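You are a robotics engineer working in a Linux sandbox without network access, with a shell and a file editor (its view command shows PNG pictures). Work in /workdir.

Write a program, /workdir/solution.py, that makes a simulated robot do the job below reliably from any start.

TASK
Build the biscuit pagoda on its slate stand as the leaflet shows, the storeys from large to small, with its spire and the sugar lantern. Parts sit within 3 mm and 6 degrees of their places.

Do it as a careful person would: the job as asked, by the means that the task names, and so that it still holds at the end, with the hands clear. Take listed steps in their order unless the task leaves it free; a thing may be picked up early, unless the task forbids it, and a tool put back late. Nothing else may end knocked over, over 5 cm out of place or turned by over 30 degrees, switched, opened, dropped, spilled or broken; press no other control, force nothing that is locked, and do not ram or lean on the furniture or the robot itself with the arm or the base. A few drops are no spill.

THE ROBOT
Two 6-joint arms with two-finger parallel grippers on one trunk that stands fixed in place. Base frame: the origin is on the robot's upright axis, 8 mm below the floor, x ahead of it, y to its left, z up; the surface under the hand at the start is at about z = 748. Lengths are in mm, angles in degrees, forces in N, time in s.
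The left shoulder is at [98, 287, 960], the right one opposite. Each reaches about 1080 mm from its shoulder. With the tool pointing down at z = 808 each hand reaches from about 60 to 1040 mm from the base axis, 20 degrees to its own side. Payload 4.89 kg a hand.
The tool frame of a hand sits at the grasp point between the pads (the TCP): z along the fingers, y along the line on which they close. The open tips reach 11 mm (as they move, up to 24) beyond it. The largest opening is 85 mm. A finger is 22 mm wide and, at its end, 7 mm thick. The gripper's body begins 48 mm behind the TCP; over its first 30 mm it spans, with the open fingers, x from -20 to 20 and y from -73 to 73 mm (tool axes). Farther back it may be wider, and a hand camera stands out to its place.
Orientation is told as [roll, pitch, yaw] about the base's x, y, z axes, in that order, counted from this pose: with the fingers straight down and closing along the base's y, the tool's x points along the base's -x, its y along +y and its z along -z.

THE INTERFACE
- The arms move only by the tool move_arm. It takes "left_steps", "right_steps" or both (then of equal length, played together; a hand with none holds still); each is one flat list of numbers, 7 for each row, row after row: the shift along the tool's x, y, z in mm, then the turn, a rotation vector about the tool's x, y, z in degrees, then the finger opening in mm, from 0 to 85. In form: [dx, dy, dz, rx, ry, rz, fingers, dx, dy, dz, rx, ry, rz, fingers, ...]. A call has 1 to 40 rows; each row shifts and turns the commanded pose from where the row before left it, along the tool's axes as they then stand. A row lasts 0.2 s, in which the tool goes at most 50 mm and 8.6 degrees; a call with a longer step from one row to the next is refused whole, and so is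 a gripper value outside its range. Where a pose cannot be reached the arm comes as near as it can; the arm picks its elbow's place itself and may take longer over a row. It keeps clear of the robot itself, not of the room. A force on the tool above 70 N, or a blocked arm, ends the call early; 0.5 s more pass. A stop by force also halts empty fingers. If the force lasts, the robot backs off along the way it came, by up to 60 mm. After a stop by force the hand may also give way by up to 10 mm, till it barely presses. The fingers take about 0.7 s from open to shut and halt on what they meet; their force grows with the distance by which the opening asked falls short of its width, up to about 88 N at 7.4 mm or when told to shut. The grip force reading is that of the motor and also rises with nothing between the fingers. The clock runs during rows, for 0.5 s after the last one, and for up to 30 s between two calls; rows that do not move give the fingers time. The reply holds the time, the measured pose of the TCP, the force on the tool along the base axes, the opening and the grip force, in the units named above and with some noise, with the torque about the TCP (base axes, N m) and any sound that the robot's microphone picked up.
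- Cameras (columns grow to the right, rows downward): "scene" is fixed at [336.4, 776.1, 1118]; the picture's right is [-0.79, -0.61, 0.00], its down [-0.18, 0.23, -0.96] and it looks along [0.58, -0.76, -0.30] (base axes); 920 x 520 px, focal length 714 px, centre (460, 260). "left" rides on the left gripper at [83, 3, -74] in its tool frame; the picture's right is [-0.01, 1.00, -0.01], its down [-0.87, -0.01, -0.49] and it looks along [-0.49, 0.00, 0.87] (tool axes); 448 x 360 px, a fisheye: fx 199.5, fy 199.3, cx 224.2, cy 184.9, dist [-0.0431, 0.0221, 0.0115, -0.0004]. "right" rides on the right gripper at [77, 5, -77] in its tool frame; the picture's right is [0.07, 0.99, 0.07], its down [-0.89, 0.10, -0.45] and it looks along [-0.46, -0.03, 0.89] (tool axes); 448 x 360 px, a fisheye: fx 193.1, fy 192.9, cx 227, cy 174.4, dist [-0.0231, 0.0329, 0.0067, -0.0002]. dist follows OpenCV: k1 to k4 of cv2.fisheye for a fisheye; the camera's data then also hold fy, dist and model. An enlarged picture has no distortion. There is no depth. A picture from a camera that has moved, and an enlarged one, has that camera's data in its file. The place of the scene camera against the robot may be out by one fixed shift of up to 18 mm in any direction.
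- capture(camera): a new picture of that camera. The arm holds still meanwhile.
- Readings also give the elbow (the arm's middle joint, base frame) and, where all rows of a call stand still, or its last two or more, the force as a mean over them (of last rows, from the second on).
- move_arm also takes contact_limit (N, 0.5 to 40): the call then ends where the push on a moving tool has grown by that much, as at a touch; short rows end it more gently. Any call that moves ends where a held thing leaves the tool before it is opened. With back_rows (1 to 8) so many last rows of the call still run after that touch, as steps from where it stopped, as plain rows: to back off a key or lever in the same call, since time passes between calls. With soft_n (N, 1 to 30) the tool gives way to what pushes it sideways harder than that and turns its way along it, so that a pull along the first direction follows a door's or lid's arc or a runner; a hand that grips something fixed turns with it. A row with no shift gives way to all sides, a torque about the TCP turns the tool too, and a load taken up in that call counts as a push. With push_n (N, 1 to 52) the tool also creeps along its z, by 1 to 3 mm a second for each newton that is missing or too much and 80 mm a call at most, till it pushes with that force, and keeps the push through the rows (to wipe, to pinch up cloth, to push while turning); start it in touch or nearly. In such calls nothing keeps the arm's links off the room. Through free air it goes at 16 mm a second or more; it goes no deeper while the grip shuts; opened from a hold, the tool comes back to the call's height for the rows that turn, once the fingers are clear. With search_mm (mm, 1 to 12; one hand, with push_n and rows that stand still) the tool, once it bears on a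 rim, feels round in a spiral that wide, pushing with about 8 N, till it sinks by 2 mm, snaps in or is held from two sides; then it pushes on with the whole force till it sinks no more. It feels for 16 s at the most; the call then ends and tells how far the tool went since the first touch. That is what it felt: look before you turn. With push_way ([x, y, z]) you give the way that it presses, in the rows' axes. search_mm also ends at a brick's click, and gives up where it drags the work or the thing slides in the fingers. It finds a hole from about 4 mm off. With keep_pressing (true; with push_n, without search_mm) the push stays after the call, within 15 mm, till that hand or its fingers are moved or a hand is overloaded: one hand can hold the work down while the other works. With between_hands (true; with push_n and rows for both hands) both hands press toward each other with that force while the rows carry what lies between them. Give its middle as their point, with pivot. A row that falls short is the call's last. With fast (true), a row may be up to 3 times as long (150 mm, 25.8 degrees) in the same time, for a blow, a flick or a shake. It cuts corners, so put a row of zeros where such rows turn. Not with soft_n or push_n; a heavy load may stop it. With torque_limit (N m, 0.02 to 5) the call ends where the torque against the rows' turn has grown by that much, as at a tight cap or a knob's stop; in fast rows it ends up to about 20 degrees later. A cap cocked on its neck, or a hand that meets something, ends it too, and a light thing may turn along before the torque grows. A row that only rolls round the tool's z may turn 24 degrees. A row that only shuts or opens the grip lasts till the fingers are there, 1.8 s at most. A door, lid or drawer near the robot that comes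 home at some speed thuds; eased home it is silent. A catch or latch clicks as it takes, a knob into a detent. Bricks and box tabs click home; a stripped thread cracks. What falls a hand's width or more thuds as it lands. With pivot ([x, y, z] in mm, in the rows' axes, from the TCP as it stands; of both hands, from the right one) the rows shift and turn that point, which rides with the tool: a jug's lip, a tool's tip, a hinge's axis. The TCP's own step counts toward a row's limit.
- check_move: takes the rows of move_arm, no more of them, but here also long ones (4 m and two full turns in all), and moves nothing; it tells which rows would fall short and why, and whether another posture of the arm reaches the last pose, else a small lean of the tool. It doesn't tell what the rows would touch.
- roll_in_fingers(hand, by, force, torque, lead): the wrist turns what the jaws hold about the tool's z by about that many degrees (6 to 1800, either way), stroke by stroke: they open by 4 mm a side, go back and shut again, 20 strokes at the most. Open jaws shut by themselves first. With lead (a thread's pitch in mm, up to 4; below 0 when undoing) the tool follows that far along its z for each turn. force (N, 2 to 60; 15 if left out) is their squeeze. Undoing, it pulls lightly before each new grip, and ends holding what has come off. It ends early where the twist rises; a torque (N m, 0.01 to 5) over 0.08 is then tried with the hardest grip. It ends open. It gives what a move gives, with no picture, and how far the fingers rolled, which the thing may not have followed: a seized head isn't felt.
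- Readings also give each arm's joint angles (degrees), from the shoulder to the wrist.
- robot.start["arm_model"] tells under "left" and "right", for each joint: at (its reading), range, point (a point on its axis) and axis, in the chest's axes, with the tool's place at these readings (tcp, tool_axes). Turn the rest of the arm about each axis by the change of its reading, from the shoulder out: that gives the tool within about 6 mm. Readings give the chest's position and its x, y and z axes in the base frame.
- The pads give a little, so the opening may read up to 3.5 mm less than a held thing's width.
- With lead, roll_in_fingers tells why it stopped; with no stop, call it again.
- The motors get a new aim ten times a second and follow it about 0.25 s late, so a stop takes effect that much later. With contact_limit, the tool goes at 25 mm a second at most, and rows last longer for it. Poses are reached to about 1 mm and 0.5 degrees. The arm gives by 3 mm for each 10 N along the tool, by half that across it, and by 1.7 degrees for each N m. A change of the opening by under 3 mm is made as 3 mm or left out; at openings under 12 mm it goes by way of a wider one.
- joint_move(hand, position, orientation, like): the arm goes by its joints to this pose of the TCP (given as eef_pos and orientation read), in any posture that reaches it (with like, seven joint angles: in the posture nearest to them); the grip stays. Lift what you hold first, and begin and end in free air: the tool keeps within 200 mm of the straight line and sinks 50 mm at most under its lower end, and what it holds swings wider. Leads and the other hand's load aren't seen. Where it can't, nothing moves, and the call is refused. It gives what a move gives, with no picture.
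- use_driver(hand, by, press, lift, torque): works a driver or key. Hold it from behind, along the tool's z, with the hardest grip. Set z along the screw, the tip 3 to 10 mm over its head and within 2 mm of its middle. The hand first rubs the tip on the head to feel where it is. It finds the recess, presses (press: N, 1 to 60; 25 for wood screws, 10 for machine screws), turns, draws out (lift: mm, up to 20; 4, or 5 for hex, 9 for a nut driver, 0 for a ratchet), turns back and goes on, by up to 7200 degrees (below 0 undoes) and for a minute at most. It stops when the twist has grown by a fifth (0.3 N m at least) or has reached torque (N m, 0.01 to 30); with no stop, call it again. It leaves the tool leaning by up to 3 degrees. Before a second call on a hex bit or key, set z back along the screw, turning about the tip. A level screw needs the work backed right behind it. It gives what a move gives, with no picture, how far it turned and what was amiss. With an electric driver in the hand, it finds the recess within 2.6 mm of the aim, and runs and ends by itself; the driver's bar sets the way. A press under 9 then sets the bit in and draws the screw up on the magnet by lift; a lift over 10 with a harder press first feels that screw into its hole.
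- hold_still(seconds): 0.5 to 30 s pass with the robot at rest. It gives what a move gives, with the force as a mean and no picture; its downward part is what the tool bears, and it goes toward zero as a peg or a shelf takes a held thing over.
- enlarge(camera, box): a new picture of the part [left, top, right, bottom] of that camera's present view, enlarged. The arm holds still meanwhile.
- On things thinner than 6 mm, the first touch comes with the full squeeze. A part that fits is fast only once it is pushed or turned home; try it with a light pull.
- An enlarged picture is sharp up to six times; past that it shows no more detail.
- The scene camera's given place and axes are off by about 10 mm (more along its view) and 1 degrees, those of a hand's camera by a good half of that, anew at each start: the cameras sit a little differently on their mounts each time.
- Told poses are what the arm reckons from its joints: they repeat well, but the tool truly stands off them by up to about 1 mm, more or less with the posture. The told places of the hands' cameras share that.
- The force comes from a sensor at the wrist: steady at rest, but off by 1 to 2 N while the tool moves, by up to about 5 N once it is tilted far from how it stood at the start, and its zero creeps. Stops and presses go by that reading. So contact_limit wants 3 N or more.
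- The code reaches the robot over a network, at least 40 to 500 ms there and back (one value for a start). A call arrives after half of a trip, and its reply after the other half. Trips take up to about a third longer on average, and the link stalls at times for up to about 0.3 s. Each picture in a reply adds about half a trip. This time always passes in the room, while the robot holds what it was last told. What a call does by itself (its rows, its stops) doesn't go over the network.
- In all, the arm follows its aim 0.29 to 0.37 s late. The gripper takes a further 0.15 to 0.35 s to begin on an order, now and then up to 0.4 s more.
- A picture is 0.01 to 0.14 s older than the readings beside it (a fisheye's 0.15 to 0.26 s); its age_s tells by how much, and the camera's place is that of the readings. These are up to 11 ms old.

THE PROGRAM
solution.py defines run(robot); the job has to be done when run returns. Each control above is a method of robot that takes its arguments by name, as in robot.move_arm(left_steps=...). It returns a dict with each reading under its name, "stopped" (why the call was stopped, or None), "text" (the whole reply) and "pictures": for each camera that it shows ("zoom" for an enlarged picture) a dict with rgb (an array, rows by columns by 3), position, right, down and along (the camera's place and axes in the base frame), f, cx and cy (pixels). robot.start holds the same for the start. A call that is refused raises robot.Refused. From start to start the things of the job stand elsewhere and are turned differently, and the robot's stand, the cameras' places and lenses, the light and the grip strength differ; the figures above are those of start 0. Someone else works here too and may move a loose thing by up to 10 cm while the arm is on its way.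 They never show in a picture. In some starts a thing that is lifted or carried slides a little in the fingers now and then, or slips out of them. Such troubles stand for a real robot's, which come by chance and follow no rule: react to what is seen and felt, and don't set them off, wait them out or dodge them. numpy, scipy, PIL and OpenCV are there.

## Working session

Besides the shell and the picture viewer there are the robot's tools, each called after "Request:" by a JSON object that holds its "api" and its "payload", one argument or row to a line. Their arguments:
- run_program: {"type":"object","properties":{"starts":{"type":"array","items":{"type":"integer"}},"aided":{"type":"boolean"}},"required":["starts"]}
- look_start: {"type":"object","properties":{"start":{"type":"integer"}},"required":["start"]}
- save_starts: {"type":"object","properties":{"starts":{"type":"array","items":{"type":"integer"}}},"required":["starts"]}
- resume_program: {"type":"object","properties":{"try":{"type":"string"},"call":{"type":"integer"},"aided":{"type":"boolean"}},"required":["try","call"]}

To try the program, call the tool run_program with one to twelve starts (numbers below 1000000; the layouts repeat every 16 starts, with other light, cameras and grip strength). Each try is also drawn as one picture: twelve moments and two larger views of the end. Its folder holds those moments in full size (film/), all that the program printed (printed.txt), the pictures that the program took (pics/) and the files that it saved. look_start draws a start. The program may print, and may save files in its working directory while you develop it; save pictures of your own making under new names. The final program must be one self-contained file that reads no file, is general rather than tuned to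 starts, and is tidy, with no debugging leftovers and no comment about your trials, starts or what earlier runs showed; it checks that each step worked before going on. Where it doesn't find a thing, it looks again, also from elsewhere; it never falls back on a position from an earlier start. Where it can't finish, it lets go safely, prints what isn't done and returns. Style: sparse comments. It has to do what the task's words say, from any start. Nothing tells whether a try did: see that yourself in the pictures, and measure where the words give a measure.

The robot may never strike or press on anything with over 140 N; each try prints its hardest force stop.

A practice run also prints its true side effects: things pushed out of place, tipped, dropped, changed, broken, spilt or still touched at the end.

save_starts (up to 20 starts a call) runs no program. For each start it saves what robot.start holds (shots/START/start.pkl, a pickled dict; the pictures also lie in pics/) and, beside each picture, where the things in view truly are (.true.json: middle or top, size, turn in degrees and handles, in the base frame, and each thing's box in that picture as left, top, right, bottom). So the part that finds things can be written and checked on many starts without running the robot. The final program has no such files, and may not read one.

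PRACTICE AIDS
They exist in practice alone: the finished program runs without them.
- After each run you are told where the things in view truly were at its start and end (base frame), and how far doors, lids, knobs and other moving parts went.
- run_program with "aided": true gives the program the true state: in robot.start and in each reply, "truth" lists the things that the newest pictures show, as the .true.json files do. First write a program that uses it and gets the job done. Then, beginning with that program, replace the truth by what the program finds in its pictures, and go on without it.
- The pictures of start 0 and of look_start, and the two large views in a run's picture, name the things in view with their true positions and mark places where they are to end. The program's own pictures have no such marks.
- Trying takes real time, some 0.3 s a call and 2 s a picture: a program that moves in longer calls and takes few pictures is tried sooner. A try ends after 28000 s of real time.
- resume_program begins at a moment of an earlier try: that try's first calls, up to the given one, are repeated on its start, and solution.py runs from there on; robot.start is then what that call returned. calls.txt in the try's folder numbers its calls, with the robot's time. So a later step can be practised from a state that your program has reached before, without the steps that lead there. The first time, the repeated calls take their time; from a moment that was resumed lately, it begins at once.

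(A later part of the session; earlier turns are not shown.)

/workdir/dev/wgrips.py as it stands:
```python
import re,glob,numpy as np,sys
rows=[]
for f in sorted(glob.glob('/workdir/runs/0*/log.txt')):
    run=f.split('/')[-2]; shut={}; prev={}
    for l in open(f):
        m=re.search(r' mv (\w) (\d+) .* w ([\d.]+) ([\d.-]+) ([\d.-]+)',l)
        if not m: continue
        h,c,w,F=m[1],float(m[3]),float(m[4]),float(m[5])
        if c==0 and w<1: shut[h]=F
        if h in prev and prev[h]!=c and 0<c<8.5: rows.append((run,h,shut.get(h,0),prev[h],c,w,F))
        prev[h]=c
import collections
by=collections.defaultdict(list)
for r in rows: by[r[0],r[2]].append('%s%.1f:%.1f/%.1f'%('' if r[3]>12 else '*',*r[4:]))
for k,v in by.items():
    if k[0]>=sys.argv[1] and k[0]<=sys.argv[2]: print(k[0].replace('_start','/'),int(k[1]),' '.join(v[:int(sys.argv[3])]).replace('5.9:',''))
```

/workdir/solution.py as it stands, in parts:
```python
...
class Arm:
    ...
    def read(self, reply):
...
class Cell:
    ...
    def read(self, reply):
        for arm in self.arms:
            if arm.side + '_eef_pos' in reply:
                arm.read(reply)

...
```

```bash
cd /workdir && cat dev/wrap.py | head -120; cat dev/run_full.py; (time python dev/mock.py 3) 2>&1 | tail -8
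```

```text
# ---- dev wrapper
import pickle as _pk, time as _time, traceback as _tb
import warnings; warnings.filterwarnings('ignore','Gimbal')
np.set_printoptions(precision=2,suppress=True,linewidth=200)
LIMIT=1900
class Spy:
    def __init__(s,r,n=0): s.r=r; s.n=n; s.start=r.start; s.Refused=r.Refused; s.clock=0; s.idx=0; s.truth=r.start.get('truth')
    def __getattr__(s,name):
        if name.startswith('__'): raise AttributeError(name)
        f=getattr(s.r,name)
        def g(**kw):
            s.n+=1
            if s.n>LIMIT: raise KeyError('dev call limit')
            try: rep=f(**kw)
            except s.r.Refused as e:
                log('REFUSED',name,e); raise
            s.clock=rep.get('clock',s.clock)
            if rep.get('truth'): s.truth=rep['truth']
            for p in rep.get('pictures',{}).values(): p['call']=s.n; p['truth']=rep.get('truth'); p['idx']=s.idx; s.idx+=1
            if name=='move_arm':
                h='left' if 'left_steps' in kw else 'right'
                extra=[l for l in rep['text'].split('\n') if not l.startswith(('clock','left_','right_','chest','left joints','right joints'))]
                log(' mv',h[0],len(kw[h+'_steps'])//7,kw.get('contact_limit',''),rep[h+'_eef_pos'],rep[h+'_orientation'],'F',rep[h+'_ft_force'],'w',round(kw[h+'_steps'][-1],1),rep[h+'_width'],rep[h+'_finger_force'],rep['stopped'] or '',extra or '')
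            return rep
        return g
SPY=[None]; REC=[]; VIEWS={}; DEPTH=[0]; LOG=[]
def log(*a): LOG.append('[%d %.0f] '%(SPY[0].n,SPY[0].clock)+' '.join(str(x) for x in a))
def brief(T): return 'None' if T is None else '%s %s'%(T[:3,3].round(2),Rotation.from_matrix(T[:3,:3]).as_euler('xyz',degrees=True).round(2))
def _bs(bs): return [(b.name,b.T.copy(),b.scale) for b in bs]
_vi=View.__init__
def _vinit(s,*a,**k):
    _vi(s,*a,**k); VIEWS[s.lens.get('call')]=(s.lens,s.T,s.balls.astype(np.float32),None)
View.__init__=_vinit
def _wrap_track(f):
    def g(views,body,doubt,others=(),*a,**k):
        before=_bs([body]); DEPTH[0]+=1
        try: q=f(views,body,doubt,others,*a,**k)
        finally: DEPTH[0]-=1
        if not DEPTH[0]:
            REC.append(dict(kind='track',views=[v.lens['call'] for v in views],before=before,after=_bs([body]),others=_bs(others),doubt=doubt))
            log('R%d track'%(len(REC)-1),body.name,REC[-1]['views'],'q %.2f'%q,brief(body.T),'moved %.2f %.2f'%gap(before[0][1],body.T))
        return q
    return g
def _wrap_refine(f):
    def g(views,loose,others=(),*a,**k):
        before=_bs(loose); f(views,loose,others,*a,**k)
        if not DEPTH[0] and len(views)>1:
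            REC.append(dict(kind='refine',views=[v.lens['call'] for v in views],before=before,after=_bs(loose),others=_bs(others),loose=list(loose.values()),shifts=[v.shift for v in views],kw=k))
            log('R%d refine'%(len(REC)-1),REC[-1]['views'],'; '.join('%s %.2f %.2f'%(b.name,*gap(x[1],b.T)) for b,x in zip(loose,before)),'shifts',*[v.shift for v in views])
    return g
track=_wrap_track(track); refine=_wrap_refine(refine)
def _trace(cls,name,quiet=False):
    f=getattr(cls,name)
    def show(x):
        if isinstance(x,Body): return x.name
        if isinstance(x,Arm): return x.side
        if isinstance(x,np.ndarray) and x.shape==(4,4): return brief(x)
        if isinstance(x,View): return 'v%s'%x.lens.get('call')
        if isinstance(x,(list,tuple)): return '('+', '.join(show(y) for y in x[:8])+')'
        if isinstance(x,float): return '%.2f'%x
        return str(x)[:80].replace('\n','')
    def g(s,*a,**k):
        log('>',name,*[show(x) for x in a]); t=_time.process_time(); DEPTH[0]+=quiet
        try: r=f(s,*a,**k)
        except Setback as e:
            log('!! SETBACK in',name,e); raise
        finally: DEPTH[0]-=quiet
        log('<',name,show(r),'cpu %.1f'%(_time.process_time()-t)); return r
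    setattr(cls,name,g)
_sm=solve_mount
def solve_mount(*a):
    r=_sm(*a); log('mount',brief(r[0]),'stand',brief(r[1]),'s %.4f err %.2f'%r[2:]); return r
def dump():
    _pk.dump(dict(rec=REC,views=VIEWS),open('rec.pkl','wb')); open('log.txt','w').write('\n'.join(LOG)+'\n')
for n in ('find_stand','calibrate','search','examine'): _trace(Finder,n)
for n in ('choose','choose_handover','confirm','seize','herd','pick','hand_over','let_go','put_down'): _trace(Handler,n)
for n in ('watch_stand','review','align','lower','probe','strayed','insert','place','lay_down','set_aside','fetch'): _trace(Builder,n)
_trace(Cell,'look')
Grip.__repr__=lambda g:'Grip(%s w%.1f c%.2f)'%(brief(g.T),g.width,g.cost)
_rk=ranked
def ranked(views,trials,others):
    DEPTH[0]+=1; r=_rk(views,trials,others); DEPTH[0]-=1
    log('  ranked',[v.lens['call'] for v in views],'; '.join('%s %.2f'%(b.name,q) for q,b in r),brief(r[0][1].T)); return r
_ms=Builder.measure
def _measure(s,arm,part,views,doubt):
    r=_ms(s,arm,part,views,doubt)
    log('= measure',part.name,r,[v.lens['call'] for v in views],'q',*['%.2f'%agreement(views,b,s.known()) for b in [part]+s.supports(part)[-2:]],'rel',brief(inv(s.nearest_twin(part,s.seat(part),part.T))@part.T),'hold',brief(inv(arm.T)@part.T))
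    return r
Builder.measure=_measure
def _state(s):
    return dict(bodies=[(b.name,b.T,b.scale) for b in s.bodies],board=s.board,back=s.back,bumps=[(b.T,np.packbits(b.shape.table<0),b.shape.table.shape) for b in s.bumps],
      arms=[dict(mount=a.mount,bias=a.bias,opening=a.opening,stiffness=a.stiffness,held=a.held and a.held.name,hold=a.hold,grip=a.grip and dict(a.grip.__dict__)) for a in s.arms],placed=[p.name for p in s.placed],vacant=list(s.vacant),last=[b.last for b in s.bodies])
STATES={}
_adv=Builder.advance
def _advance(s):
    STATES[SPY[0].n]=_pk.loads(_pk.dumps(_state(s))); log('STATE'); return _adv(s)
Builder.advance=_advance
_run=run
def run(robot):
    SPY[0]=Spy(robot)
    try: _run(SPY[0])
    finally:
        dump(); _pk.dump(dict(states=STATES,start=robot.start),open('states.pkl','wb'))
        print('calls',SPY[0].n,'clock',SPY[0].clock,'cpu %.0f'%_time.process_time())
3 11 lwu:L0/0 lwd:L0/0 lr:L18/17 mwu:L0/0 mwd:L0/0 mr:R36/36 swu:L0/0 swd:L0/0 sr:L0/0 sl:R14/14 s:L29/29(9s) calls 564 rows 2955 pics 169 27s

real	0m27.669s
user	0m27.818s
sys	0m0.048s
```

```bash
cd /workdir && cat src/*.py dev/wrap.py dev/run_full.py > solution.py && python -c "import ast;ast.parse(open('solution.py').read())"
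```

```text
(no output)
```

Request:
{"api": "run_program", "payload": {
  "starts": [59,80,81,82,83,84,85,86,87,88],
  "aided": true
}}

```text
start 59: the program ran to its end; ended at 1888 s after 1110 calls; force stops 0; side effects: none; picture: runs/035_start59/film.png
truly, at the start (base frame, mm): slate pagoda stand middle [794.0, 67.0, 770.0], turned -171.0 degrees; large wall biscuit middle [781.0, 382.0, 793.0], turned 6.0 degrees; large chocolate roof middle [930.0, -164.0, 771.0], turned -177.0 degrees; large wall biscuit middle [930.0, 209.0, 793.0], turned 6.0 degrees; middle wall biscuit middle [919.0, 302.0, 793.0], turned 6.0 degrees; small wall biscuit middle [909.0, 396.0, 793.0], turned 6.0 degrees; middle chocolate roof middle [916.0, -324.0, 771.0], turned -87.0 degrees; small wall biscuit middle [792.0, 288.0, 793.0], turned 6.0 degrees; small chocolate roof middle [784.0, -171.0, 771.0], turned 154.0 degrees; middle wall biscuit middle [802.0, 195.0, 793.0], turned 6.0 degrees; gilded chocolate spire middle [773.0, -400.0, 797.0], turned 71.0 degrees; sugar lantern middle [653.0, -222.0, 760.0], turned 91.0 degrees; biscuit holder middle [856.0, 295.0, 765.0], turned -174.0 degrees; ornament holder middle [773.0, -333.0, 766.0], turned -92.0 degrees
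truly, at the end (base frame, mm): slate pagoda stand middle [794.0, 67.0, 770.0], turned -171.0 degrees; large wall biscuit middle [819.0, 71.0, 802.0], turned 99.0 degrees; large chocolate roof middle [819.0, 71.0, 836.0], turned -171.0 degrees; large wall biscuit middle [819.0, 71.0, 802.0], turned 9.0 degrees; middle wall biscuit middle [819.0, 71.0, 870.0], turned 99.0 degrees; small wall biscuit middle [819.0, 71.0, 937.0], turned 9.0 degrees; middle chocolate roof middle [819.0, 71.0, 903.0], turned -81.0 degrees; small wall biscuit middle [819.0, 71.0, 937.0], turned -81.0 degrees; small chocolate roof middle [819.0, 71.0, 971.0], turned -171.0 degrees; middle wall biscuit middle [819.0, 71.0, 870.0], turned 9.0 degrees; gilded chocolate spire middle [820.0, 72.0, 1011.0], turned 143.0 degrees; sugar lantern middle [716.0, 90.0, 795.0], turned -96.0 degrees; ornament holder middle [773.0, -333.0, 766.0], turned -92.0 degrees; biscuit holder middle [856.0, 295.0, 765.0], turned -174.0 degrees
Setback: stopped in row 6 (right hand): the held thing left the tool; the commanded pose is now the measured one.
Setback: the large roof is not in the fingers.
Setback: stopped in row 5 (left hand): the held thing left the tool; the commanded pose is now the measured one.
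Setback: the small roof is not in the fingers.
The pagoda is built, with its spire and lantern.
calls 1110 clock 1887.7 cpu 155

start 80: the program ran to its end; ended at 1726 s after 978 calls; force stops 0; side effects: none; picture: runs/035_start80/film.png
truly, at the start (base frame, mm): slate pagoda stand middle [799.0, 161.0, 771.0], turned -105.0 degrees; large wall biscuit middle [745.0, 346.0, 793.0], turned 76.0 degrees; large chocolate roof middle [908.0, -77.0, 772.0], turned 176.0 degrees; large wall biscuit middle [950.0, 421.0, 793.0], turned 76.0 degrees; middle wall biscuit middle [863.0, 443.0, 793.0], turned 76.0 degrees; small wall biscuit middle [775.0, 465.0, 793.0], turned 76.0 degrees; middle chocolate roof middle [888.0, -216.0, 772.0], turned 169.0 degrees; small wall biscuit middle [833.0, 324.0, 793.0], turned 76.0 degrees; small chocolate roof middle [732.0, -56.0, 772.0], turned 36.0 degrees; middle wall biscuit middle [920.0, 302.0, 793.0], turned 76.0 degrees; gilded chocolate spire middle [652.0, -166.0, 785.0], turned 119.0 degrees; sugar lantern middle [821.0, -284.0, 791.0], turned -80.0 degrees; ornament holder middle [756.0, -200.0, 767.0], turned -90.0 degrees; biscuit holder middle [848.0, 383.0, 766.0], turned -104.0 degrees
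truly, at the end (base frame, mm): slate pagoda stand middle [799.0, 161.0, 771.0], turned -105.0 degrees; large wall biscuit middle [805.0, 184.0, 802.0], turned -15.0 degrees; large chocolate roof middle [805.0, 184.0, 834.0], turned 165.0 degrees; large wall biscuit middle [805.0, 184.0, 802.0], turned 75.0 degrees; middle wall biscuit middle [806.0, 184.0, 866.0], turned -15.0 degrees; small wall biscuit middle [805.0, 184.0, 931.0], turned 76.0 degrees; middle chocolate roof middle [805.0, 185.0, 899.0], turned -104.0 degrees; small wall biscuit middle [805.0, 185.0, 931.0], turned 166.0 degrees; small chocolate roof middle [805.0, 184.0, 963.0], turned 76.0 degrees; middle wall biscuit middle [805.0, 184.0, 866.0], turned 75.0 degrees; gilded chocolate spire middle [805.0, 185.0, 1001.0], turned 125.0 degrees; sugar lantern middle [749.0, 101.0, 795.0], turned -48.0 degrees; ornament holder middle [756.0, -200.0, 767.0], turned -90.0 degrees; biscuit holder middle [848.0, 383.0, 766.0], turned -104.0 degrees
The pagoda is built, with its spire and lantern.
calls 978 clock 1726.3 cpu 119

start 81: the program ran to its end; ended at 2051 s after 998 calls; force stops 0; side effects: none; picture: runs/035_start81/film.png
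truly, at the start (base frame, mm): slate pagoda stand middle [817.0, 89.0, 760.0], turned 14.0 degrees; large wall biscuit middle [968.0, 378.0, 783.0], turned -118.0 degrees; large chocolate roof middle [917.0, -101.0, 761.0], turned 89.0 degrees; large wall biscuit middle [743.0, 353.0, 783.0], turned -118.0 degrees; middle wall biscuit middle [826.0, 309.0, 783.0], turned -118.0 degrees; small wall biscuit middle [908.0, 265.0, 783.0], turned -118.0 degrees; middle chocolate roof middle [908.0, -236.0, 761.0], turned -91.0 degrees; small wall biscuit middle [886.0, 422.0, 783.0], turned -118.0 degrees; small chocolate roof middle [766.0, -76.0, 761.0], turned 164.0 degrees; middle wall biscuit middle [804.0, 466.0, 783.0], turned -118.0 degrees; gilded chocolate spire middle [1022.0, -221.0, 776.0], turned 101.0 degrees; sugar lantern middle [816.0, -272.0, 781.0], turned 112.0 degrees; ornament holder middle [764.0, -238.0, 757.0], turned -91.0 degrees; biscuit holder middle [856.0, 366.0, 755.0], turned 62.0 degrees; white prep board middle [849.0, 92.0, 743.0], turned -91.0 degrees
truly, at the end (base frame, mm): slate pagoda stand middle [817.0, 89.0, 760.0], turned 14.0 degrees; large wall biscuit middle [793.0, 83.0, 793.0], turned 104.0 degrees; large chocolate roof middle [793.0, 83.0, 826.0], turned 104.0 degrees; large wall biscuit middle [793.0, 83.0, 793.0], turned -166.0 degrees; middle wall biscuit middle [792.0, 83.0, 860.0], turned -76.0 degrees; small wall biscuit middle [793.0, 82.0, 926.0], turned -166.0 degrees; middle chocolate roof middle [793.0, 82.0, 893.0], turned -76.0 degrees; small wall biscuit middle [793.0, 82.0, 926.0], turned 104.0 degrees; small chocolate roof middle [793.0, 82.0, 960.0], turned -166.0 degrees; middle wall biscuit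 middle [792.0, 83.0, 860.0], turned -166.0 degrees; gilded chocolate spire middle [792.0, 82.0, 1000.0], turned 125.0 degrees; sugar lantern middle [896.0, 72.0, 785.0], turned 44.0 degrees; ornament holder middle [764.0, -238.0, 757.0], turned -91.0 degrees; biscuit holder middle [856.0, 366.0, 755.0], turned 62.0 degrees
The pagoda is built, with its spire and lantern.
calls 998 clock 2051.3 cpu 142

start 82: the program ran to its end; ended at 2005 s after 1131 calls; force stops 0; side effects: none; picture: runs/035_start82/film.png
truly, at the start (base frame, mm): slate pagoda stand middle [904.0, 81.0, 758.0], turned -16.0 degrees; large wall biscuit middle [934.0, 183.0, 780.0], turned 156.0 degrees; large chocolate roof middle [938.0, -187.0, 759.0], turned -108.0 degrees; large wall biscuit middle [897.0, 394.0, 780.0], turned 156.0 degrees; middle wall biscuit middle [860.0, 314.0, 780.0], turned 156.0 degrees; small wall biscuit middle [824.0, 233.0, 780.0], turned -25.0 degrees; middle chocolate roof middle [920.0, -325.0, 759.0], turned -108.0 degrees; small wall biscuit middle [970.0, 264.0, 780.0], turned 156.0 degrees; small chocolate roof middle [776.0, -180.0, 759.0], turned -102.0 degrees; middle wall biscuit middle [1007.0, 344.0, 780.0], turned 156.0 degrees; gilded chocolate spire middle [630.0, -333.0, 743.0], turned 82.0 degrees; sugar lantern middle [780.0, -471.0, 766.0], turned 38.0 degrees; ornament holder middle [777.0, -303.0, 755.0], turned -95.0 degrees; biscuit holder middle [915.0, 289.0, 754.0], turned -24.0 degrees
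truly, at the end (base frame, mm): slate pagoda stand middle [904.0, 81.0, 758.0], turned -16.0 degrees; large wall biscuit middle [882.0, 88.0, 789.0], turned 74.0 degrees; large chocolate roof middle [882.0, 88.0, 821.0], turned -16.0 degrees; large wall biscuit middle [881.0, 88.0, 789.0], turned 164.0 degrees; middle wall biscuit middle [882.0, 88.0, 852.0], turned -106.0 degrees; small wall biscuit middle [882.0, 88.0, 916.0], turned -15.0 degrees; middle chocolate roof middle [882.0, 88.0, 884.0], turned -16.0 degrees; small wall biscuit middle [882.0, 88.0, 916.0], turned 75.0 degrees; small chocolate roof middle [882.0, 88.0, 947.0], turned -105.0 degrees; middle wall biscuit middle [882.0, 88.0, 852.0], turned 164.0 degrees; gilded chocolate spire middle [882.0, 89.0, 985.0], turned -43.0 degrees; sugar lantern middle [963.0, 31.0, 782.0], turned 30.0 degrees; ornament holder middle [777.0, -303.0, 755.0], turned -95.0 degrees
The pagoda is built, with its spire and lantern.
calls 1131 clock 2004.5 cpu 138

start 83: the program ran to its end; ended at 1803 s after 943 calls; force stops 0; side effects: none; picture: runs/035_start83/film.png
truly, at the start (base frame, mm): slate pagoda stand middle [812.0, 184.0, 760.0], turned -80.0 degrees; large wall biscuit middle [870.0, 567.0, 782.0], turned -61.0 degrees; large chocolate roof middle [925.0, -3.0, 761.0], turned -96.0 degrees; large wall biscuit middle [773.0, 370.0, 782.0], turned -61.0 degrees; middle wall biscuit middle [852.0, 414.0, 782.0], turned -61.0 degrees; small wall biscuit middle [931.0, 459.0, 782.0], turned -61.0 degrees; middle chocolate roof middle [924.0, -145.0, 761.0], turned 179.0 degrees; small wall biscuit middle [791.0, 523.0, 782.0], turned -61.0 degrees; small chocolate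 roof middle [774.0, 3.0, 761.0], turned 102.0 degrees; middle wall biscuit middle [712.0, 478.0, 782.0], turned -61.0 degrees; gilded chocolate spire middle [824.0, -201.0, 786.0], turned -76.0 degrees; sugar lantern middle [748.0, -198.0, 784.0], turned -40.0 degrees; ornament holder middle [772.0, -143.0, 757.0], turned 38.0 degrees; biscuit holder middle [822.0, 469.0, 755.0], turned 119.0 degrees
truly, at the end (base frame, mm): slate pagoda stand middle [812.0, 184.0, 760.0], turned -80.0 degrees; large wall biscuit middle [809.0, 207.0, 791.0], turned 9.0 degrees; large chocolate roof middle [809.0, 207.0, 824.0], turned -81.0 degrees; large wall biscuit middle [808.0, 207.0, 791.0], turned -81.0 degrees; middle wall biscuit middle [809.0, 207.0, 856.0], turned 9.0 degrees; small wall biscuit middle [809.0, 208.0, 921.0], turned -81.0 degrees; middle chocolate roof middle [809.0, 208.0, 889.0], turned -171.0 degrees; small wall biscuit middle [809.0, 208.0, 921.0], turned 9.0 degrees; small chocolate roof middle [810.0, 207.0, 953.0], turned 99.0 degrees; middle wall biscuit middle [809.0, 207.0, 856.0], turned -81.0 degrees; gilded chocolate spire middle [809.0, 208.0, 992.0], turned -52.0 degrees; sugar lantern middle [792.0, 108.0, 784.0], turned 15.0 degrees; ornament holder middle [772.0, -143.0, 757.0], turned 38.0 degrees; biscuit holder middle [822.0, 469.0, 755.0], turned 119.0 degrees
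The pagoda is built, with its spire and lantern.
calls 943 clock 1803.2 cpu 111

start 84: the program ran to its end; ended at 1860 s after 956 calls; force stops 0; side effects: none; picture: runs/035_start84/film.png
truly, at the start (base frame, mm): slate pagoda stand middle [871.0, 90.0, 758.0], turned 99.0 degrees; large wall biscuit middle [942.0, 385.0, 780.0], turned -100.0 degrees; large chocolate roof middle [932.0, -120.0, 759.0], turned 14.0 degrees; large wall biscuit middle [737.0, 293.0, 780.0], turned -100.0 degrees; middle wall biscuit middle [829.0, 277.0, 780.0], turned -100.0 degrees; small wall biscuit middle [920.0, 260.0, 780.0], turned -100.0 degrees; middle chocolate roof middle [905.0, -288.0, 759.0], turned 71.0 degrees; small wall biscuit middle [851.0, 401.0, 780.0], turned -100.0 degrees; small chocolate roof middle [762.0, -113.0, 759.0], turned -18.0 degrees; middle wall biscuit middle [760.0, 417.0, 780.0], turned -100.0 degrees; gilded chocolate spire middle [811.0, -396.0, 773.0], turned -64.0 degrees; sugar lantern middle [695.0, -304.0, 779.0], turned -131.0 degrees; ornament holder middle [774.0, -274.0, 754.0], turned -90.0 degrees; biscuit holder middle [840.0, 339.0, 753.0], turned 80.0 degrees
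truly, at the end (base frame, mm): slate pagoda stand middle [871.0, 90.0, 758.0], turned 99.0 degrees; large wall biscuit middle [874.0, 65.0, 790.0], turned -171.0 degrees; large chocolate roof middle [874.0, 66.0, 823.0], turned 9.0 degrees; large wall biscuit middle [875.0, 66.0, 790.0], turned 99.0 degrees; middle wall biscuit middle [874.0, 66.0, 856.0], turned -171.0 degrees; small wall biscuit middle [875.0, 66.0, 922.0], turned -81.0 degrees; middle chocolate roof middle [874.0, 66.0, 889.0], turned 99.0 degrees; small wall biscuit middle [875.0, 66.0, 922.0], turned -171.0 degrees; small chocolate roof middle [875.0, 66.0, 955.0], turned 9.0 degrees; middle wall biscuit middle [874.0, 66.0, 856.0], turned 99.0 degrees; gilded chocolate spire middle [875.0, 66.0, 995.0], turned -36.0 degrees; sugar lantern middle [893.0, 167.0, 782.0], turned -127.0 degrees; ornament holder middle [774.0, -274.0, 754.0], turned -90.0 degrees; biscuit holder middle [840.0, 339.0, 753.0], turned 80.0 degrees
The pagoda is built, with its spire and lantern.
calls 956 clock 1859.5 cpu 124

start 85: the program ran to its end; ended at 1692 s after 972 calls; force stops 0; side effects: none; picture: runs/035_start85/film.png
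truly, at the start (base frame, mm): slate pagoda stand middle [785.0, 113.0, 753.0], turned 157.0 degrees; large wall biscuit middle [959.0, 384.0, 775.0], turned -102.0 degrees; large chocolate roof middle [948.0, -108.0, 754.0], turned 177.0 degrees; large wall biscuit middle [755.0, 300.0, 775.0], turned -102.0 degrees; middle wall biscuit middle [844.0, 281.0, 775.0], turned -102.0 degrees; small wall biscuit middle [933.0, 262.0, 775.0], turned -102.0 degrees; middle chocolate roof middle [936.0, -297.0, 754.0], turned 150.0 degrees; small wall biscuit middle [870.0, 403.0, 775.0], turned -102.0 degrees; small chocolate roof middle [770.0, -132.0, 754.0], turned -93.0 degrees; middle wall biscuit middle [781.0, 422.0, 775.0], turned -102.0 degrees; gilded chocolate spire middle [846.0, -219.0, 780.0], turned 28.0 degrees; sugar lantern middle [894.0, -355.0, 774.0], turned 106.0 degrees; ornament holder middle [789.0, -274.0, 750.0], turned -88.0 degrees; biscuit holder middle [857.0, 342.0, 748.0], turned 78.0 degrees
truly, at the end (base frame, mm): slate pagoda stand middle [785.0, 113.0, 753.0], turned 157.0 degrees; large wall biscuit middle [807.0, 104.0, 785.0], turned 67.0 degrees; large chocolate roof middle [807.0, 103.0, 817.0], turned -113.0 degrees; large wall biscuit middle [807.0, 104.0, 785.0], turned 157.0 degrees; middle wall biscuit middle [807.0, 103.0, 850.0], turned 67.0 degrees; small wall biscuit middle [806.0, 104.0, 915.0], turned 157.0 degrees; middle chocolate roof middle [807.0, 104.0, 882.0], turned -113.0 degrees; small wall biscuit middle [806.0, 104.0, 915.0], turned -113.0 degrees; small chocolate roof middle [806.0, 103.0, 947.0], turned -113.0 degrees; middle wall biscuit middle [807.0, 103.0, 850.0], turned 157.0 degrees; gilded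 chocolate spire middle [805.0, 103.0, 986.0], turned 56.0 degrees; sugar lantern middle [731.0, 171.0, 778.0], turned 130.0 degrees; ornament holder middle [789.0, -274.0, 750.0], turned -88.0 degrees; biscuit holder middle [857.0, 342.0, 748.0], turned 78.0 degrees
The pagoda is built, with its spire and lantern.
calls 972 clock 1692.3 cpu 124

start 86: the program ran to its end; ended at 1833 s after 1049 calls; force stops 0; side effects: none; picture: runs/035_start86/film.png
truly, at the start (base frame, mm): slate pagoda stand middle [811.0, 144.0, 772.0], turned -33.0 degrees; large wall biscuit middle [741.0, 348.0, 794.0], turned 55.0 degrees; large chocolate roof middle [921.0, -104.0, 773.0], turned 99.0 degrees; large wall biscuit middle [965.0, 347.0, 794.0], turned 55.0 degrees; middle wall biscuit middle [889.0, 399.0, 794.0], turned 55.0 degrees; small wall biscuit middle [813.0, 452.0, 794.0], turned 55.0 degrees; middle chocolate roof middle [919.0, -255.0, 773.0], turned 177.0 degrees; small wall biscuit middle [817.0, 295.0, 794.0], turned 55.0 degrees; small chocolate roof middle [756.0, -86.0, 773.0], turned -87.0 degrees; middle wall biscuit middle [894.0, 243.0, 794.0], turned 55.0 degrees; gilded chocolate spire middle [682.0, -265.0, 799.0], turned -35.0 degrees; sugar lantern middle [710.0, -384.0, 781.0], turned 129.0 degrees; ornament holder middle [768.0, -225.0, 768.0], turned -92.0 degrees
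truly, at the end (base frame, mm): slate pagoda stand middle [811.0, 144.0, 772.0], turned -33.0 degrees; large wall biscuit middle [790.0, 157.0, 804.0], turned 57.0 degrees; large chocolate roof middle [790.0, 157.0, 837.0], turned 147.0 degrees; large wall biscuit middle [790.0, 157.0, 804.0], turned -33.0 degrees; middle wall biscuit middle [789.0, 157.0, 870.0], turned -123.0 degrees; small wall biscuit middle [789.0, 156.0, 936.0], turned -33.0 degrees; middle chocolate roof middle [789.0, 156.0, 903.0], turned -123.0 degrees; small wall biscuit middle [789.0, 156.0, 936.0], turned -123.0 degrees; small chocolate roof middle [789.0, 156.0, 969.0], turned -123.0 degrees; middle wall biscuit middle [789.0, 157.0, 870.0], turned -33.0 degrees; gilded chocolate spire middle [789.0, 157.0, 1009.0], turned 6.0 degrees; sugar lantern middle [853.0, 76.0, 797.0], turned -135.0 degrees; ornament holder middle [768.0, -225.0, 768.0], turned -92.0 degrees; biscuit holder middle [853.0, 347.0, 767.0], turned -125.0 degrees
The pagoda is built, with its spire and lantern.
calls 1049 clock 1833.3 cpu 148

start 87: the program ran to its end; ended at 1715 s after 950 calls; force stops 0; side effects: none; picture: runs/035_start87/film.png
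truly, at the start (base frame, mm): slate pagoda stand middle [765.0, 137.0, 772.0], turned 105.0 degrees; large wall biscuit middle [901.0, 459.0, 794.0], turned -91.0 degrees; large chocolate roof middle [919.0, -57.0, 773.0], turned -87.0 degrees; large wall biscuit middle [718.0, 339.0, 794.0], turned -91.0 degrees; middle wall biscuit middle [808.0, 337.0, 794.0], turned -91.0 degrees; small wall biscuit middle [898.0, 335.0, 794.0], turned -91.0 degrees; middle chocolate roof middle [935.0, -207.0, 773.0], turned -86.0 degrees; small wall biscuit middle [811.0, 461.0, 794.0], turned -91.0 degrees; small chocolate roof middle [782.0, -75.0, 773.0], turned 75.0 degrees; middle wall biscuit middle [721.0, 462.0, 794.0], turned -91.0 degrees; gilded chocolate spire middle [754.0, -359.0, 757.0], turned 4.0 degrees; sugar lantern middle [711.0, -253.0, 792.0], turned 81.0 degrees; biscuit holder middle [810.0, 399.0, 767.0], turned 89.0 degrees; ornament holder middle [797.0, -207.0, 769.0], turned -86.0 degrees
truly, at the end (base frame, mm): slate pagoda stand middle [765.0, 137.0, 772.0], turned 105.0 degrees; large wall biscuit middle [771.0, 114.0, 803.0], turned -165.0 degrees; large chocolate roof middle [772.0, 114.0, 836.0], turned -75.0 degrees; large wall biscuit middle [771.0, 114.0, 803.0], turned 105.0 degrees; middle wall biscuit middle [771.0, 114.0, 868.0], turned -165.0 degrees; small wall biscuit middle [771.0, 114.0, 932.0], turned 105.0 degrees; middle chocolate roof middle [771.0, 114.0, 900.0], turned -75.0 degrees; small wall biscuit middle [771.0, 114.0, 932.0], turned -165.0 degrees; small chocolate roof middle [771.0, 114.0, 965.0], turned 105.0 degrees; middle wall biscuit middle [771.0, 114.0, 868.0], turned 105.0 degrees; gilded chocolate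 spire middle [771.0, 114.0, 1003.0], turned 90.0 degrees; sugar lantern middle [780.0, 214.0, 796.0], turned 80.0 degrees; ornament holder middle [797.0, -207.0, 769.0], turned -86.0 degrees; biscuit holder middle [809.0, 399.0, 767.0], turned 89.0 degrees
The pagoda is built, with its spire and lantern.
calls 950 clock 1715.0 cpu 123

start 88: the program ran to its end; ended at 2176 s after 1023 calls; force stops 0; side effects: none; picture: runs/035_start88/film.png
truly, at the start (base frame, mm): slate pagoda stand middle [814.0, -18.0, 765.0], turned 9.0 degrees; large wall biscuit middle [991.0, 316.0, 788.0], turned -108.0 degrees; large chocolate roof middle [919.0, -191.0, 766.0], turned 86.0 degrees; large wall biscuit middle [775.0, 252.0, 788.0], turned -108.0 degrees; middle wall biscuit middle [864.0, 223.0, 788.0], turned -108.0 degrees; small wall biscuit middle [952.0, 195.0, 788.0], turned -108.0 degrees; middle chocolate roof middle [907.0, -342.0, 766.0], turned -83.0 degrees; small wall biscuit middle [903.0, 344.0, 788.0], turned -108.0 degrees; small chocolate roof middle [768.0, -189.0, 766.0], turned 82.0 degrees; middle wall biscuit middle [815.0, 373.0, 788.0], turned -108.0 degrees; gilded chocolate spire middle [602.0, -280.0, 749.0], turned -99.0 degrees; sugar lantern middle [766.0, -233.0, 778.0], turned 2.0 degrees; ornament holder middle [767.0, -317.0, 762.0], turned -94.0 degrees; biscuit holder middle [883.0, 284.0, 760.0], turned 72.0 degrees
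truly, at the end (base frame, mm): slate pagoda stand middle [814.0, -18.0, 765.0], turned 9.0 degrees; large wall biscuit middle [790.0, -22.0, 797.0], turned 99.0 degrees; large chocolate roof middle [790.0, -22.0, 831.0], turned 100.0 degrees; large wall biscuit middle [790.0, -22.0, 797.0], turned -171.0 degrees; middle wall biscuit middle [789.0, -22.0, 864.0], turned 99.0 degrees; small wall biscuit middle [789.0, -21.0, 930.0], turned -171.0 degrees; middle chocolate roof middle [789.0, -22.0, 897.0], turned -81.0 degrees; small wall biscuit middle [789.0, -21.0, 930.0], turned 99.0 degrees; small chocolate roof middle [789.0, -21.0, 964.0], turned 100.0 degrees; middle wall biscuit middle [789.0, -22.0, 864.0], turned -171.0 degrees; gilded chocolate spire middle [789.0, -21.0, 1003.0], turned 113.0 degrees; sugar lantern middle [892.0, -40.0, 790.0], turned 21.0 degrees; ornament holder middle [767.0, -317.0, 762.0], turned -94.0 degrees
Setback: the large roof is no longer where it was.
The pagoda is built, with its spire and lantern.
calls 1023 clock 2175.5 cpu 151
```

```bash
cd /workdir && python dev/summ.py 035_start59 035_start80 035_start81 035_start82 035_start83 035_start84 035_start85 035_start86 035_start87 035_start88 2>&1 | cut -c1-420; python dev/wgrips.py 035 036 9 2>&1 | cut -c1-260 | tail -14
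```

```text
035_start59 L:lwu@223 F5 m3 p1(-0.1) T 0.4/0.5 | L:lwd@280 F5 m3 p6(-0.0) T 0.3/0.5 | R:lr@394 F17 m0 p0(0.0)   | R:lr@485 F18 m3 p1(-0.2) T 0.2/0.4 | L:mwu@547 F5 m3 p1(-0.2) T 0.4/0.7 | L:mwd@605 F3 m3 p3(0.4) T 0.3/0.5 | R:mr@680 F15 m3 p1(-0.2) T 0.3/0.4 | L:swu@740 F3 m3 p1(0.1) T 0.4/0.4 | L:swd@800 F4 m3 p3(0.1) T 0.3/0.5 | L:sr@895 F14 m0 p0(0.0)   | L:sr@929 F14 m3 p1(-0.0) T 0.4/0.5 | R:sl@989 F17 m3 p1(0.2
035_start80 L:lwu@217 F2,7 m3 p1(-0.1) T 0.4/0.5 | L:lwd@277 F5 m3 p3(0.1) T 0.2/0.6 | L:lr@356 F17 m3 p1(-0.4) T 0.4/0.6 | L:mwu@416 F6 m3 p1(-0.0) T 0.4/0.4 | L:mwd@474 F5 m3 p3(0.1) T 0.3/0.2 | R:mr@563 F16 m4 p1(-0.3) T 0.3/0.4 | L:swu@628 F6 m3 p1(-0.5) T 0.1/0.3 | L:swd@693 F2,7 m3 p3(0.2) T 0.2/0.3 | L:sr@779 F16 m3 p1(-0.1) T 0.2/0.6 | R:sl@835 F19 m3 p1(-0.0) T 0.5/0.4 | L:s@895 F3,1,1,3,5 m3 p1(0.1) T 1.2/0
035_start81 L:lwu@229 F2 m3 p1(-0.2) T 0.4/0.0 | L:lwd@300 F4 m3 p3(0.0) T 0.2/0.2 | R:lr@370 F13 m3 p1(-0.0) T 0.4/0.2 | L:mwu@435 F3 m3 p1(0.1) T 0.4/0.2 | L:mwd@502 F5 m3 p3(-0.1) T 0.3/0.5 | R:mr@587 F13 m3 p1(-0.2) T 0.5/0.1 | L:swu@653 F3 m3 p1(-0.1) T 0.6/0.2 | L:swd@726 F5 m3 p3(-0.1) T 0.3/0.2 | L:sr@814 F16 m3 p1(0.1) T 0.3/0.1 | L:sl@872 F18 m3 p1(0.3) T 0.5/0.4 | R:s@933 F6 m3 p1(0.3) T 0.5/0.1
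035_start82 L:lwu@217 F5 m3 p1(-0.1) T 0.4/0.3 | L:lwd@270 F7 m5 p11(0.2) FT 0.4/0.4 | R:lr@471 F12 m3 p1(-0.2) T 0.3/0.1 | L:mwu@528 F4 m3 p1(0.0) T 0.4/0.1 | L:mwd@592 F6 m3 p3(0.0) T 0.4/0.3 | R:mr@693 F10 m3 p1(-0.4) T 0.4/0.2 | L:swu@749 F5 m3 p1(0.1) T 0.5/0.3 | L:swd@811 F2,5 m3 p3(-0.1) T 0.3/0.4 | L:sr@904 F15 m3 p1(-0.2) T 0.4/0.1 | R:sl@967 F16 m3 p1(0.4) T 0.7/0.3 | R:s@1032 F3,1,6 m0 p0(0.0)   | R:s@1060
035_start83 L:lwu@205 F7 m3 p1(-0.2) T 0.2/0.3 | L:lwd@259 F4 m3 p3(0.3) T 0.3/0.2 | L:lr@341 F9 m3 p1(0.0) T 0.4/0.3 | L:mwu@405 F8 m3 p1(0.1) T 0.4/0.3 | L:mwd@470 F8 m3 p3(-0.4) T 0.4/0.2 | R:mr@549 F9 m3 p1(0.0) T 0.7/0.3 | L:swu@606 F6 m3 p1(-0.4) T 0.3/0.3 | L:swd@666 F5 m3 p3(0.3) T 0.2/0.1 | L:sr@741 F9 m4 p1(-0.3) T 0.4/0.4 | R:sl@809 F13 m3 p1(0.1) T 0.9/0.6 | L:s@870 F2,5,6 m3 p1(0.6) T 0.5/0.2
035_start84 L:lwu@217 F9 m3 p1(0.3) T 0.5/0.3 | L:lwd@291 F4 m3 p3(0.0) T 0.3/0.1 | R:lr@374 F17 m3 p1(0.2) T 0.4/0.2 | L:mwu@431 F5 m3 p1(0.1) T 0.3/0.2 | L:mwd@486 F8 m3 p3(0.0) T 0.5/0.2 | R:mr@573 F10 m3 p1(-0.0) T 0.3/0.2 | L:swu@634 F9 m3 p1(-0.3) T 0.5/0.3 | L:swd@699 F6 m3 p3(0.1) T 0.5/0.1 | L:sr@781 F17 m3 p1(0.0) T 0.6/0.2 | L:sl@837 F20 m3 p1(0.3) T 0.5/0.7 | R:s@889 F7 m3 p1(0.1) T 0.4/0.2
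035_start85 L:lwu@217 F9 m3 p1(0.1) T 0.3/0.5 | L:lwd@276 F4 m3 p3(0.2) T 0.3/0.3 | R:lr@356 F10 m3 p1(-0.2) T 0.3/0.3 | L:mwu@419 F10 m3 p1(0.1) T 0.5/0.4 | L:mwd@477 F5 m3 p3(-0.0) T 0.5/0.3 | R:mr@557 F10 m3 p1(-0.2) T 0.3/0.4 | L:swu@612 F3 m3 p1(0.3) T 0.4/0.2 | L:swd@686 F8 m3 p3(-0.2) T 0.1/0.3 | L:sr@783 F9 m3 p1(-0.2) T 0.3/0.5 | R:sl@842 F18 m3 p1(-0.3) T 0.5/0.5 | R:s@906 F7 m3 p1(0.2) T 0.7/0.3
035_start86 L:lwu@235 F7 m3 p1(-0.2) T 0.3/0.1 | L:lwd@299 F8 m3 p7(0.5) T 0.2/0.4 | R:lr@432 F11 m3 p1(-0.4) T 0.3/0.3 | L:mwu@489 F6 m3 p1(0.3) T 0.5/0.2 | L:mwd@552 F7 m3 p3(-0.0) T 0.4/0.2 | R:mr@634 F16 m3 p1(0.1) T 0.5/0.2 | L:swu@694 F8 m3 p1(-0.2) T 0.2/0.2 | L:swd@760 F4 m3 p3(0.2) T 0.2/0.2 | L:sr@850 F11 m3 p1(-0.2) T 0.3/0.4 | R:sl@912 F14 m3 p1(0.3) T 0.4/0.7 | L:s@979 F6,7 m3 p1(0.1) T 0.5/0.2
035_start87 L:lwu@217 F7 m3 p1(0.2) T 0.3/0.3 | L:lwd@279 F9 m3 p3(-0.1) T 0.4/0.3 | R:lr@354 F11 m3 p1(0.3) T 0.6/0.2 | L:mwu@417 F8 m3 p1(0.3) T 0.3/0.2 | L:mwd@472 F7 m3 p3(-0.1) T 0.3/0.1 | R:mr@556 F12 m3 p1(0.2) T 0.4/0.2 | L:swu@612 F4 m3 p1(-0.1) T 0.3/0.4 | L:swd@672 F8 m3 p3(0.1) T 0.3/0.3 | L:sr@753 F19 m3 p1(-0.1) T 0.3/0.3 | L:sl@813 F18 m3 p1(0.1) T 1.0/0.5 | R:s@868 F3,2,6 m3 p1(-0.1) T 0.4/0.3
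035_start88 L:lwu@229 F7 m3 p1(0.0) T 0.3/0.3 | L:lwd@296 F7 m3 p3(0.1) T 0.2/0.3 | R:lr@388 F m0 p0(0.0)   | R:lr@405 F12 m3 p1(-0.6) T 0.5/0.3 | L:mwu@465 F8 m3 p1(0.1) T 0.6/0.2 | L:mwd@528 F6 m3 p3(0.0) T 0.3/0.4 | R:mr@614 F12 m3 p1(-0.4) T 0.5/0.2 | L:swu@674 F10 m3 p1(-0.1) T 0.4/0.1 | L:swd@739 F6 m3 p3(-0.0) T 0.3/0.1 | R:sl@823 F19 m0 p0(0.0)   | R:sr@844 F14 m3 p1(-0.2) T 0.3/0.2 | R:sl@896 F16 m3 p1(-0.1)
035/59 39 6.0:6.7/4.9 6.0:6.7/5.4 6.0:6.7/4.6 6.0:6.7/3.1 6.0:6.7/3.4 6.0:6.7/4.5
035/80 47 6.1:6.8/2.5 5.5:6.5/7.1 6.1:6.5/5.0 6.1:6.5/5.9 6.1:6.5/5.1 6.1:6.5/5.5 6.1:6.5/2.4 5.5:6.5/7.2
035/81 24 6.0:6.8/2.4 6.0:6.8/4.5 6.0:6.8/2.6 5.5:6.8/4.6 6.0:6.8/3.4 6.0:6.8/5.0
035/82 55 6.0:6.4/5.0 6.0:6.4/7.4 6.0:6.4/4.3 6.0:6.4/5.9 6.0:6.4/4.8
035/83 61 6.0:6.8/6.6 6.0:6.8/3.5 6.0:6.8/7.7 6.0:6.8/7.8 6.0:6.8/5.7 6.0:6.8/5.3
035/84 65 6.0:6.8/9.0 6.4:6.8/4.0 6.4:6.8/4.8 6.0:6.8/8.4 6.0:6.8/8.8 6.0:6.8/6.1
035/85 74 6.1:6.7/8.8 6.1:6.7/3.5 6.1:6.7/10.0 6.1:6.7/4.6 6.1:6.7/2.9 6.1:6.7/7.9
035/86 57 6.0:6.8/6.7 6.0:6.8/8.3 6.0:6.8/6.0 6.0:6.8/7.4 6.0:6.8/7.7 6.0:6.8/4.3
035/87 73 6.1:6.5/7.0 5.5:6.8/9.3 5.5:6.5/8.2 6.1:6.8/7.4 6.1:6.8/3.6 6.1:6.8/7.7
035/88 72 6.0:6.8/7.3 6.0:6.8/7.4 6.0:6.8/7.6 6.4:6.8/5.7 6.0:6.8/10.0 6.0:6.8/6.0
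```

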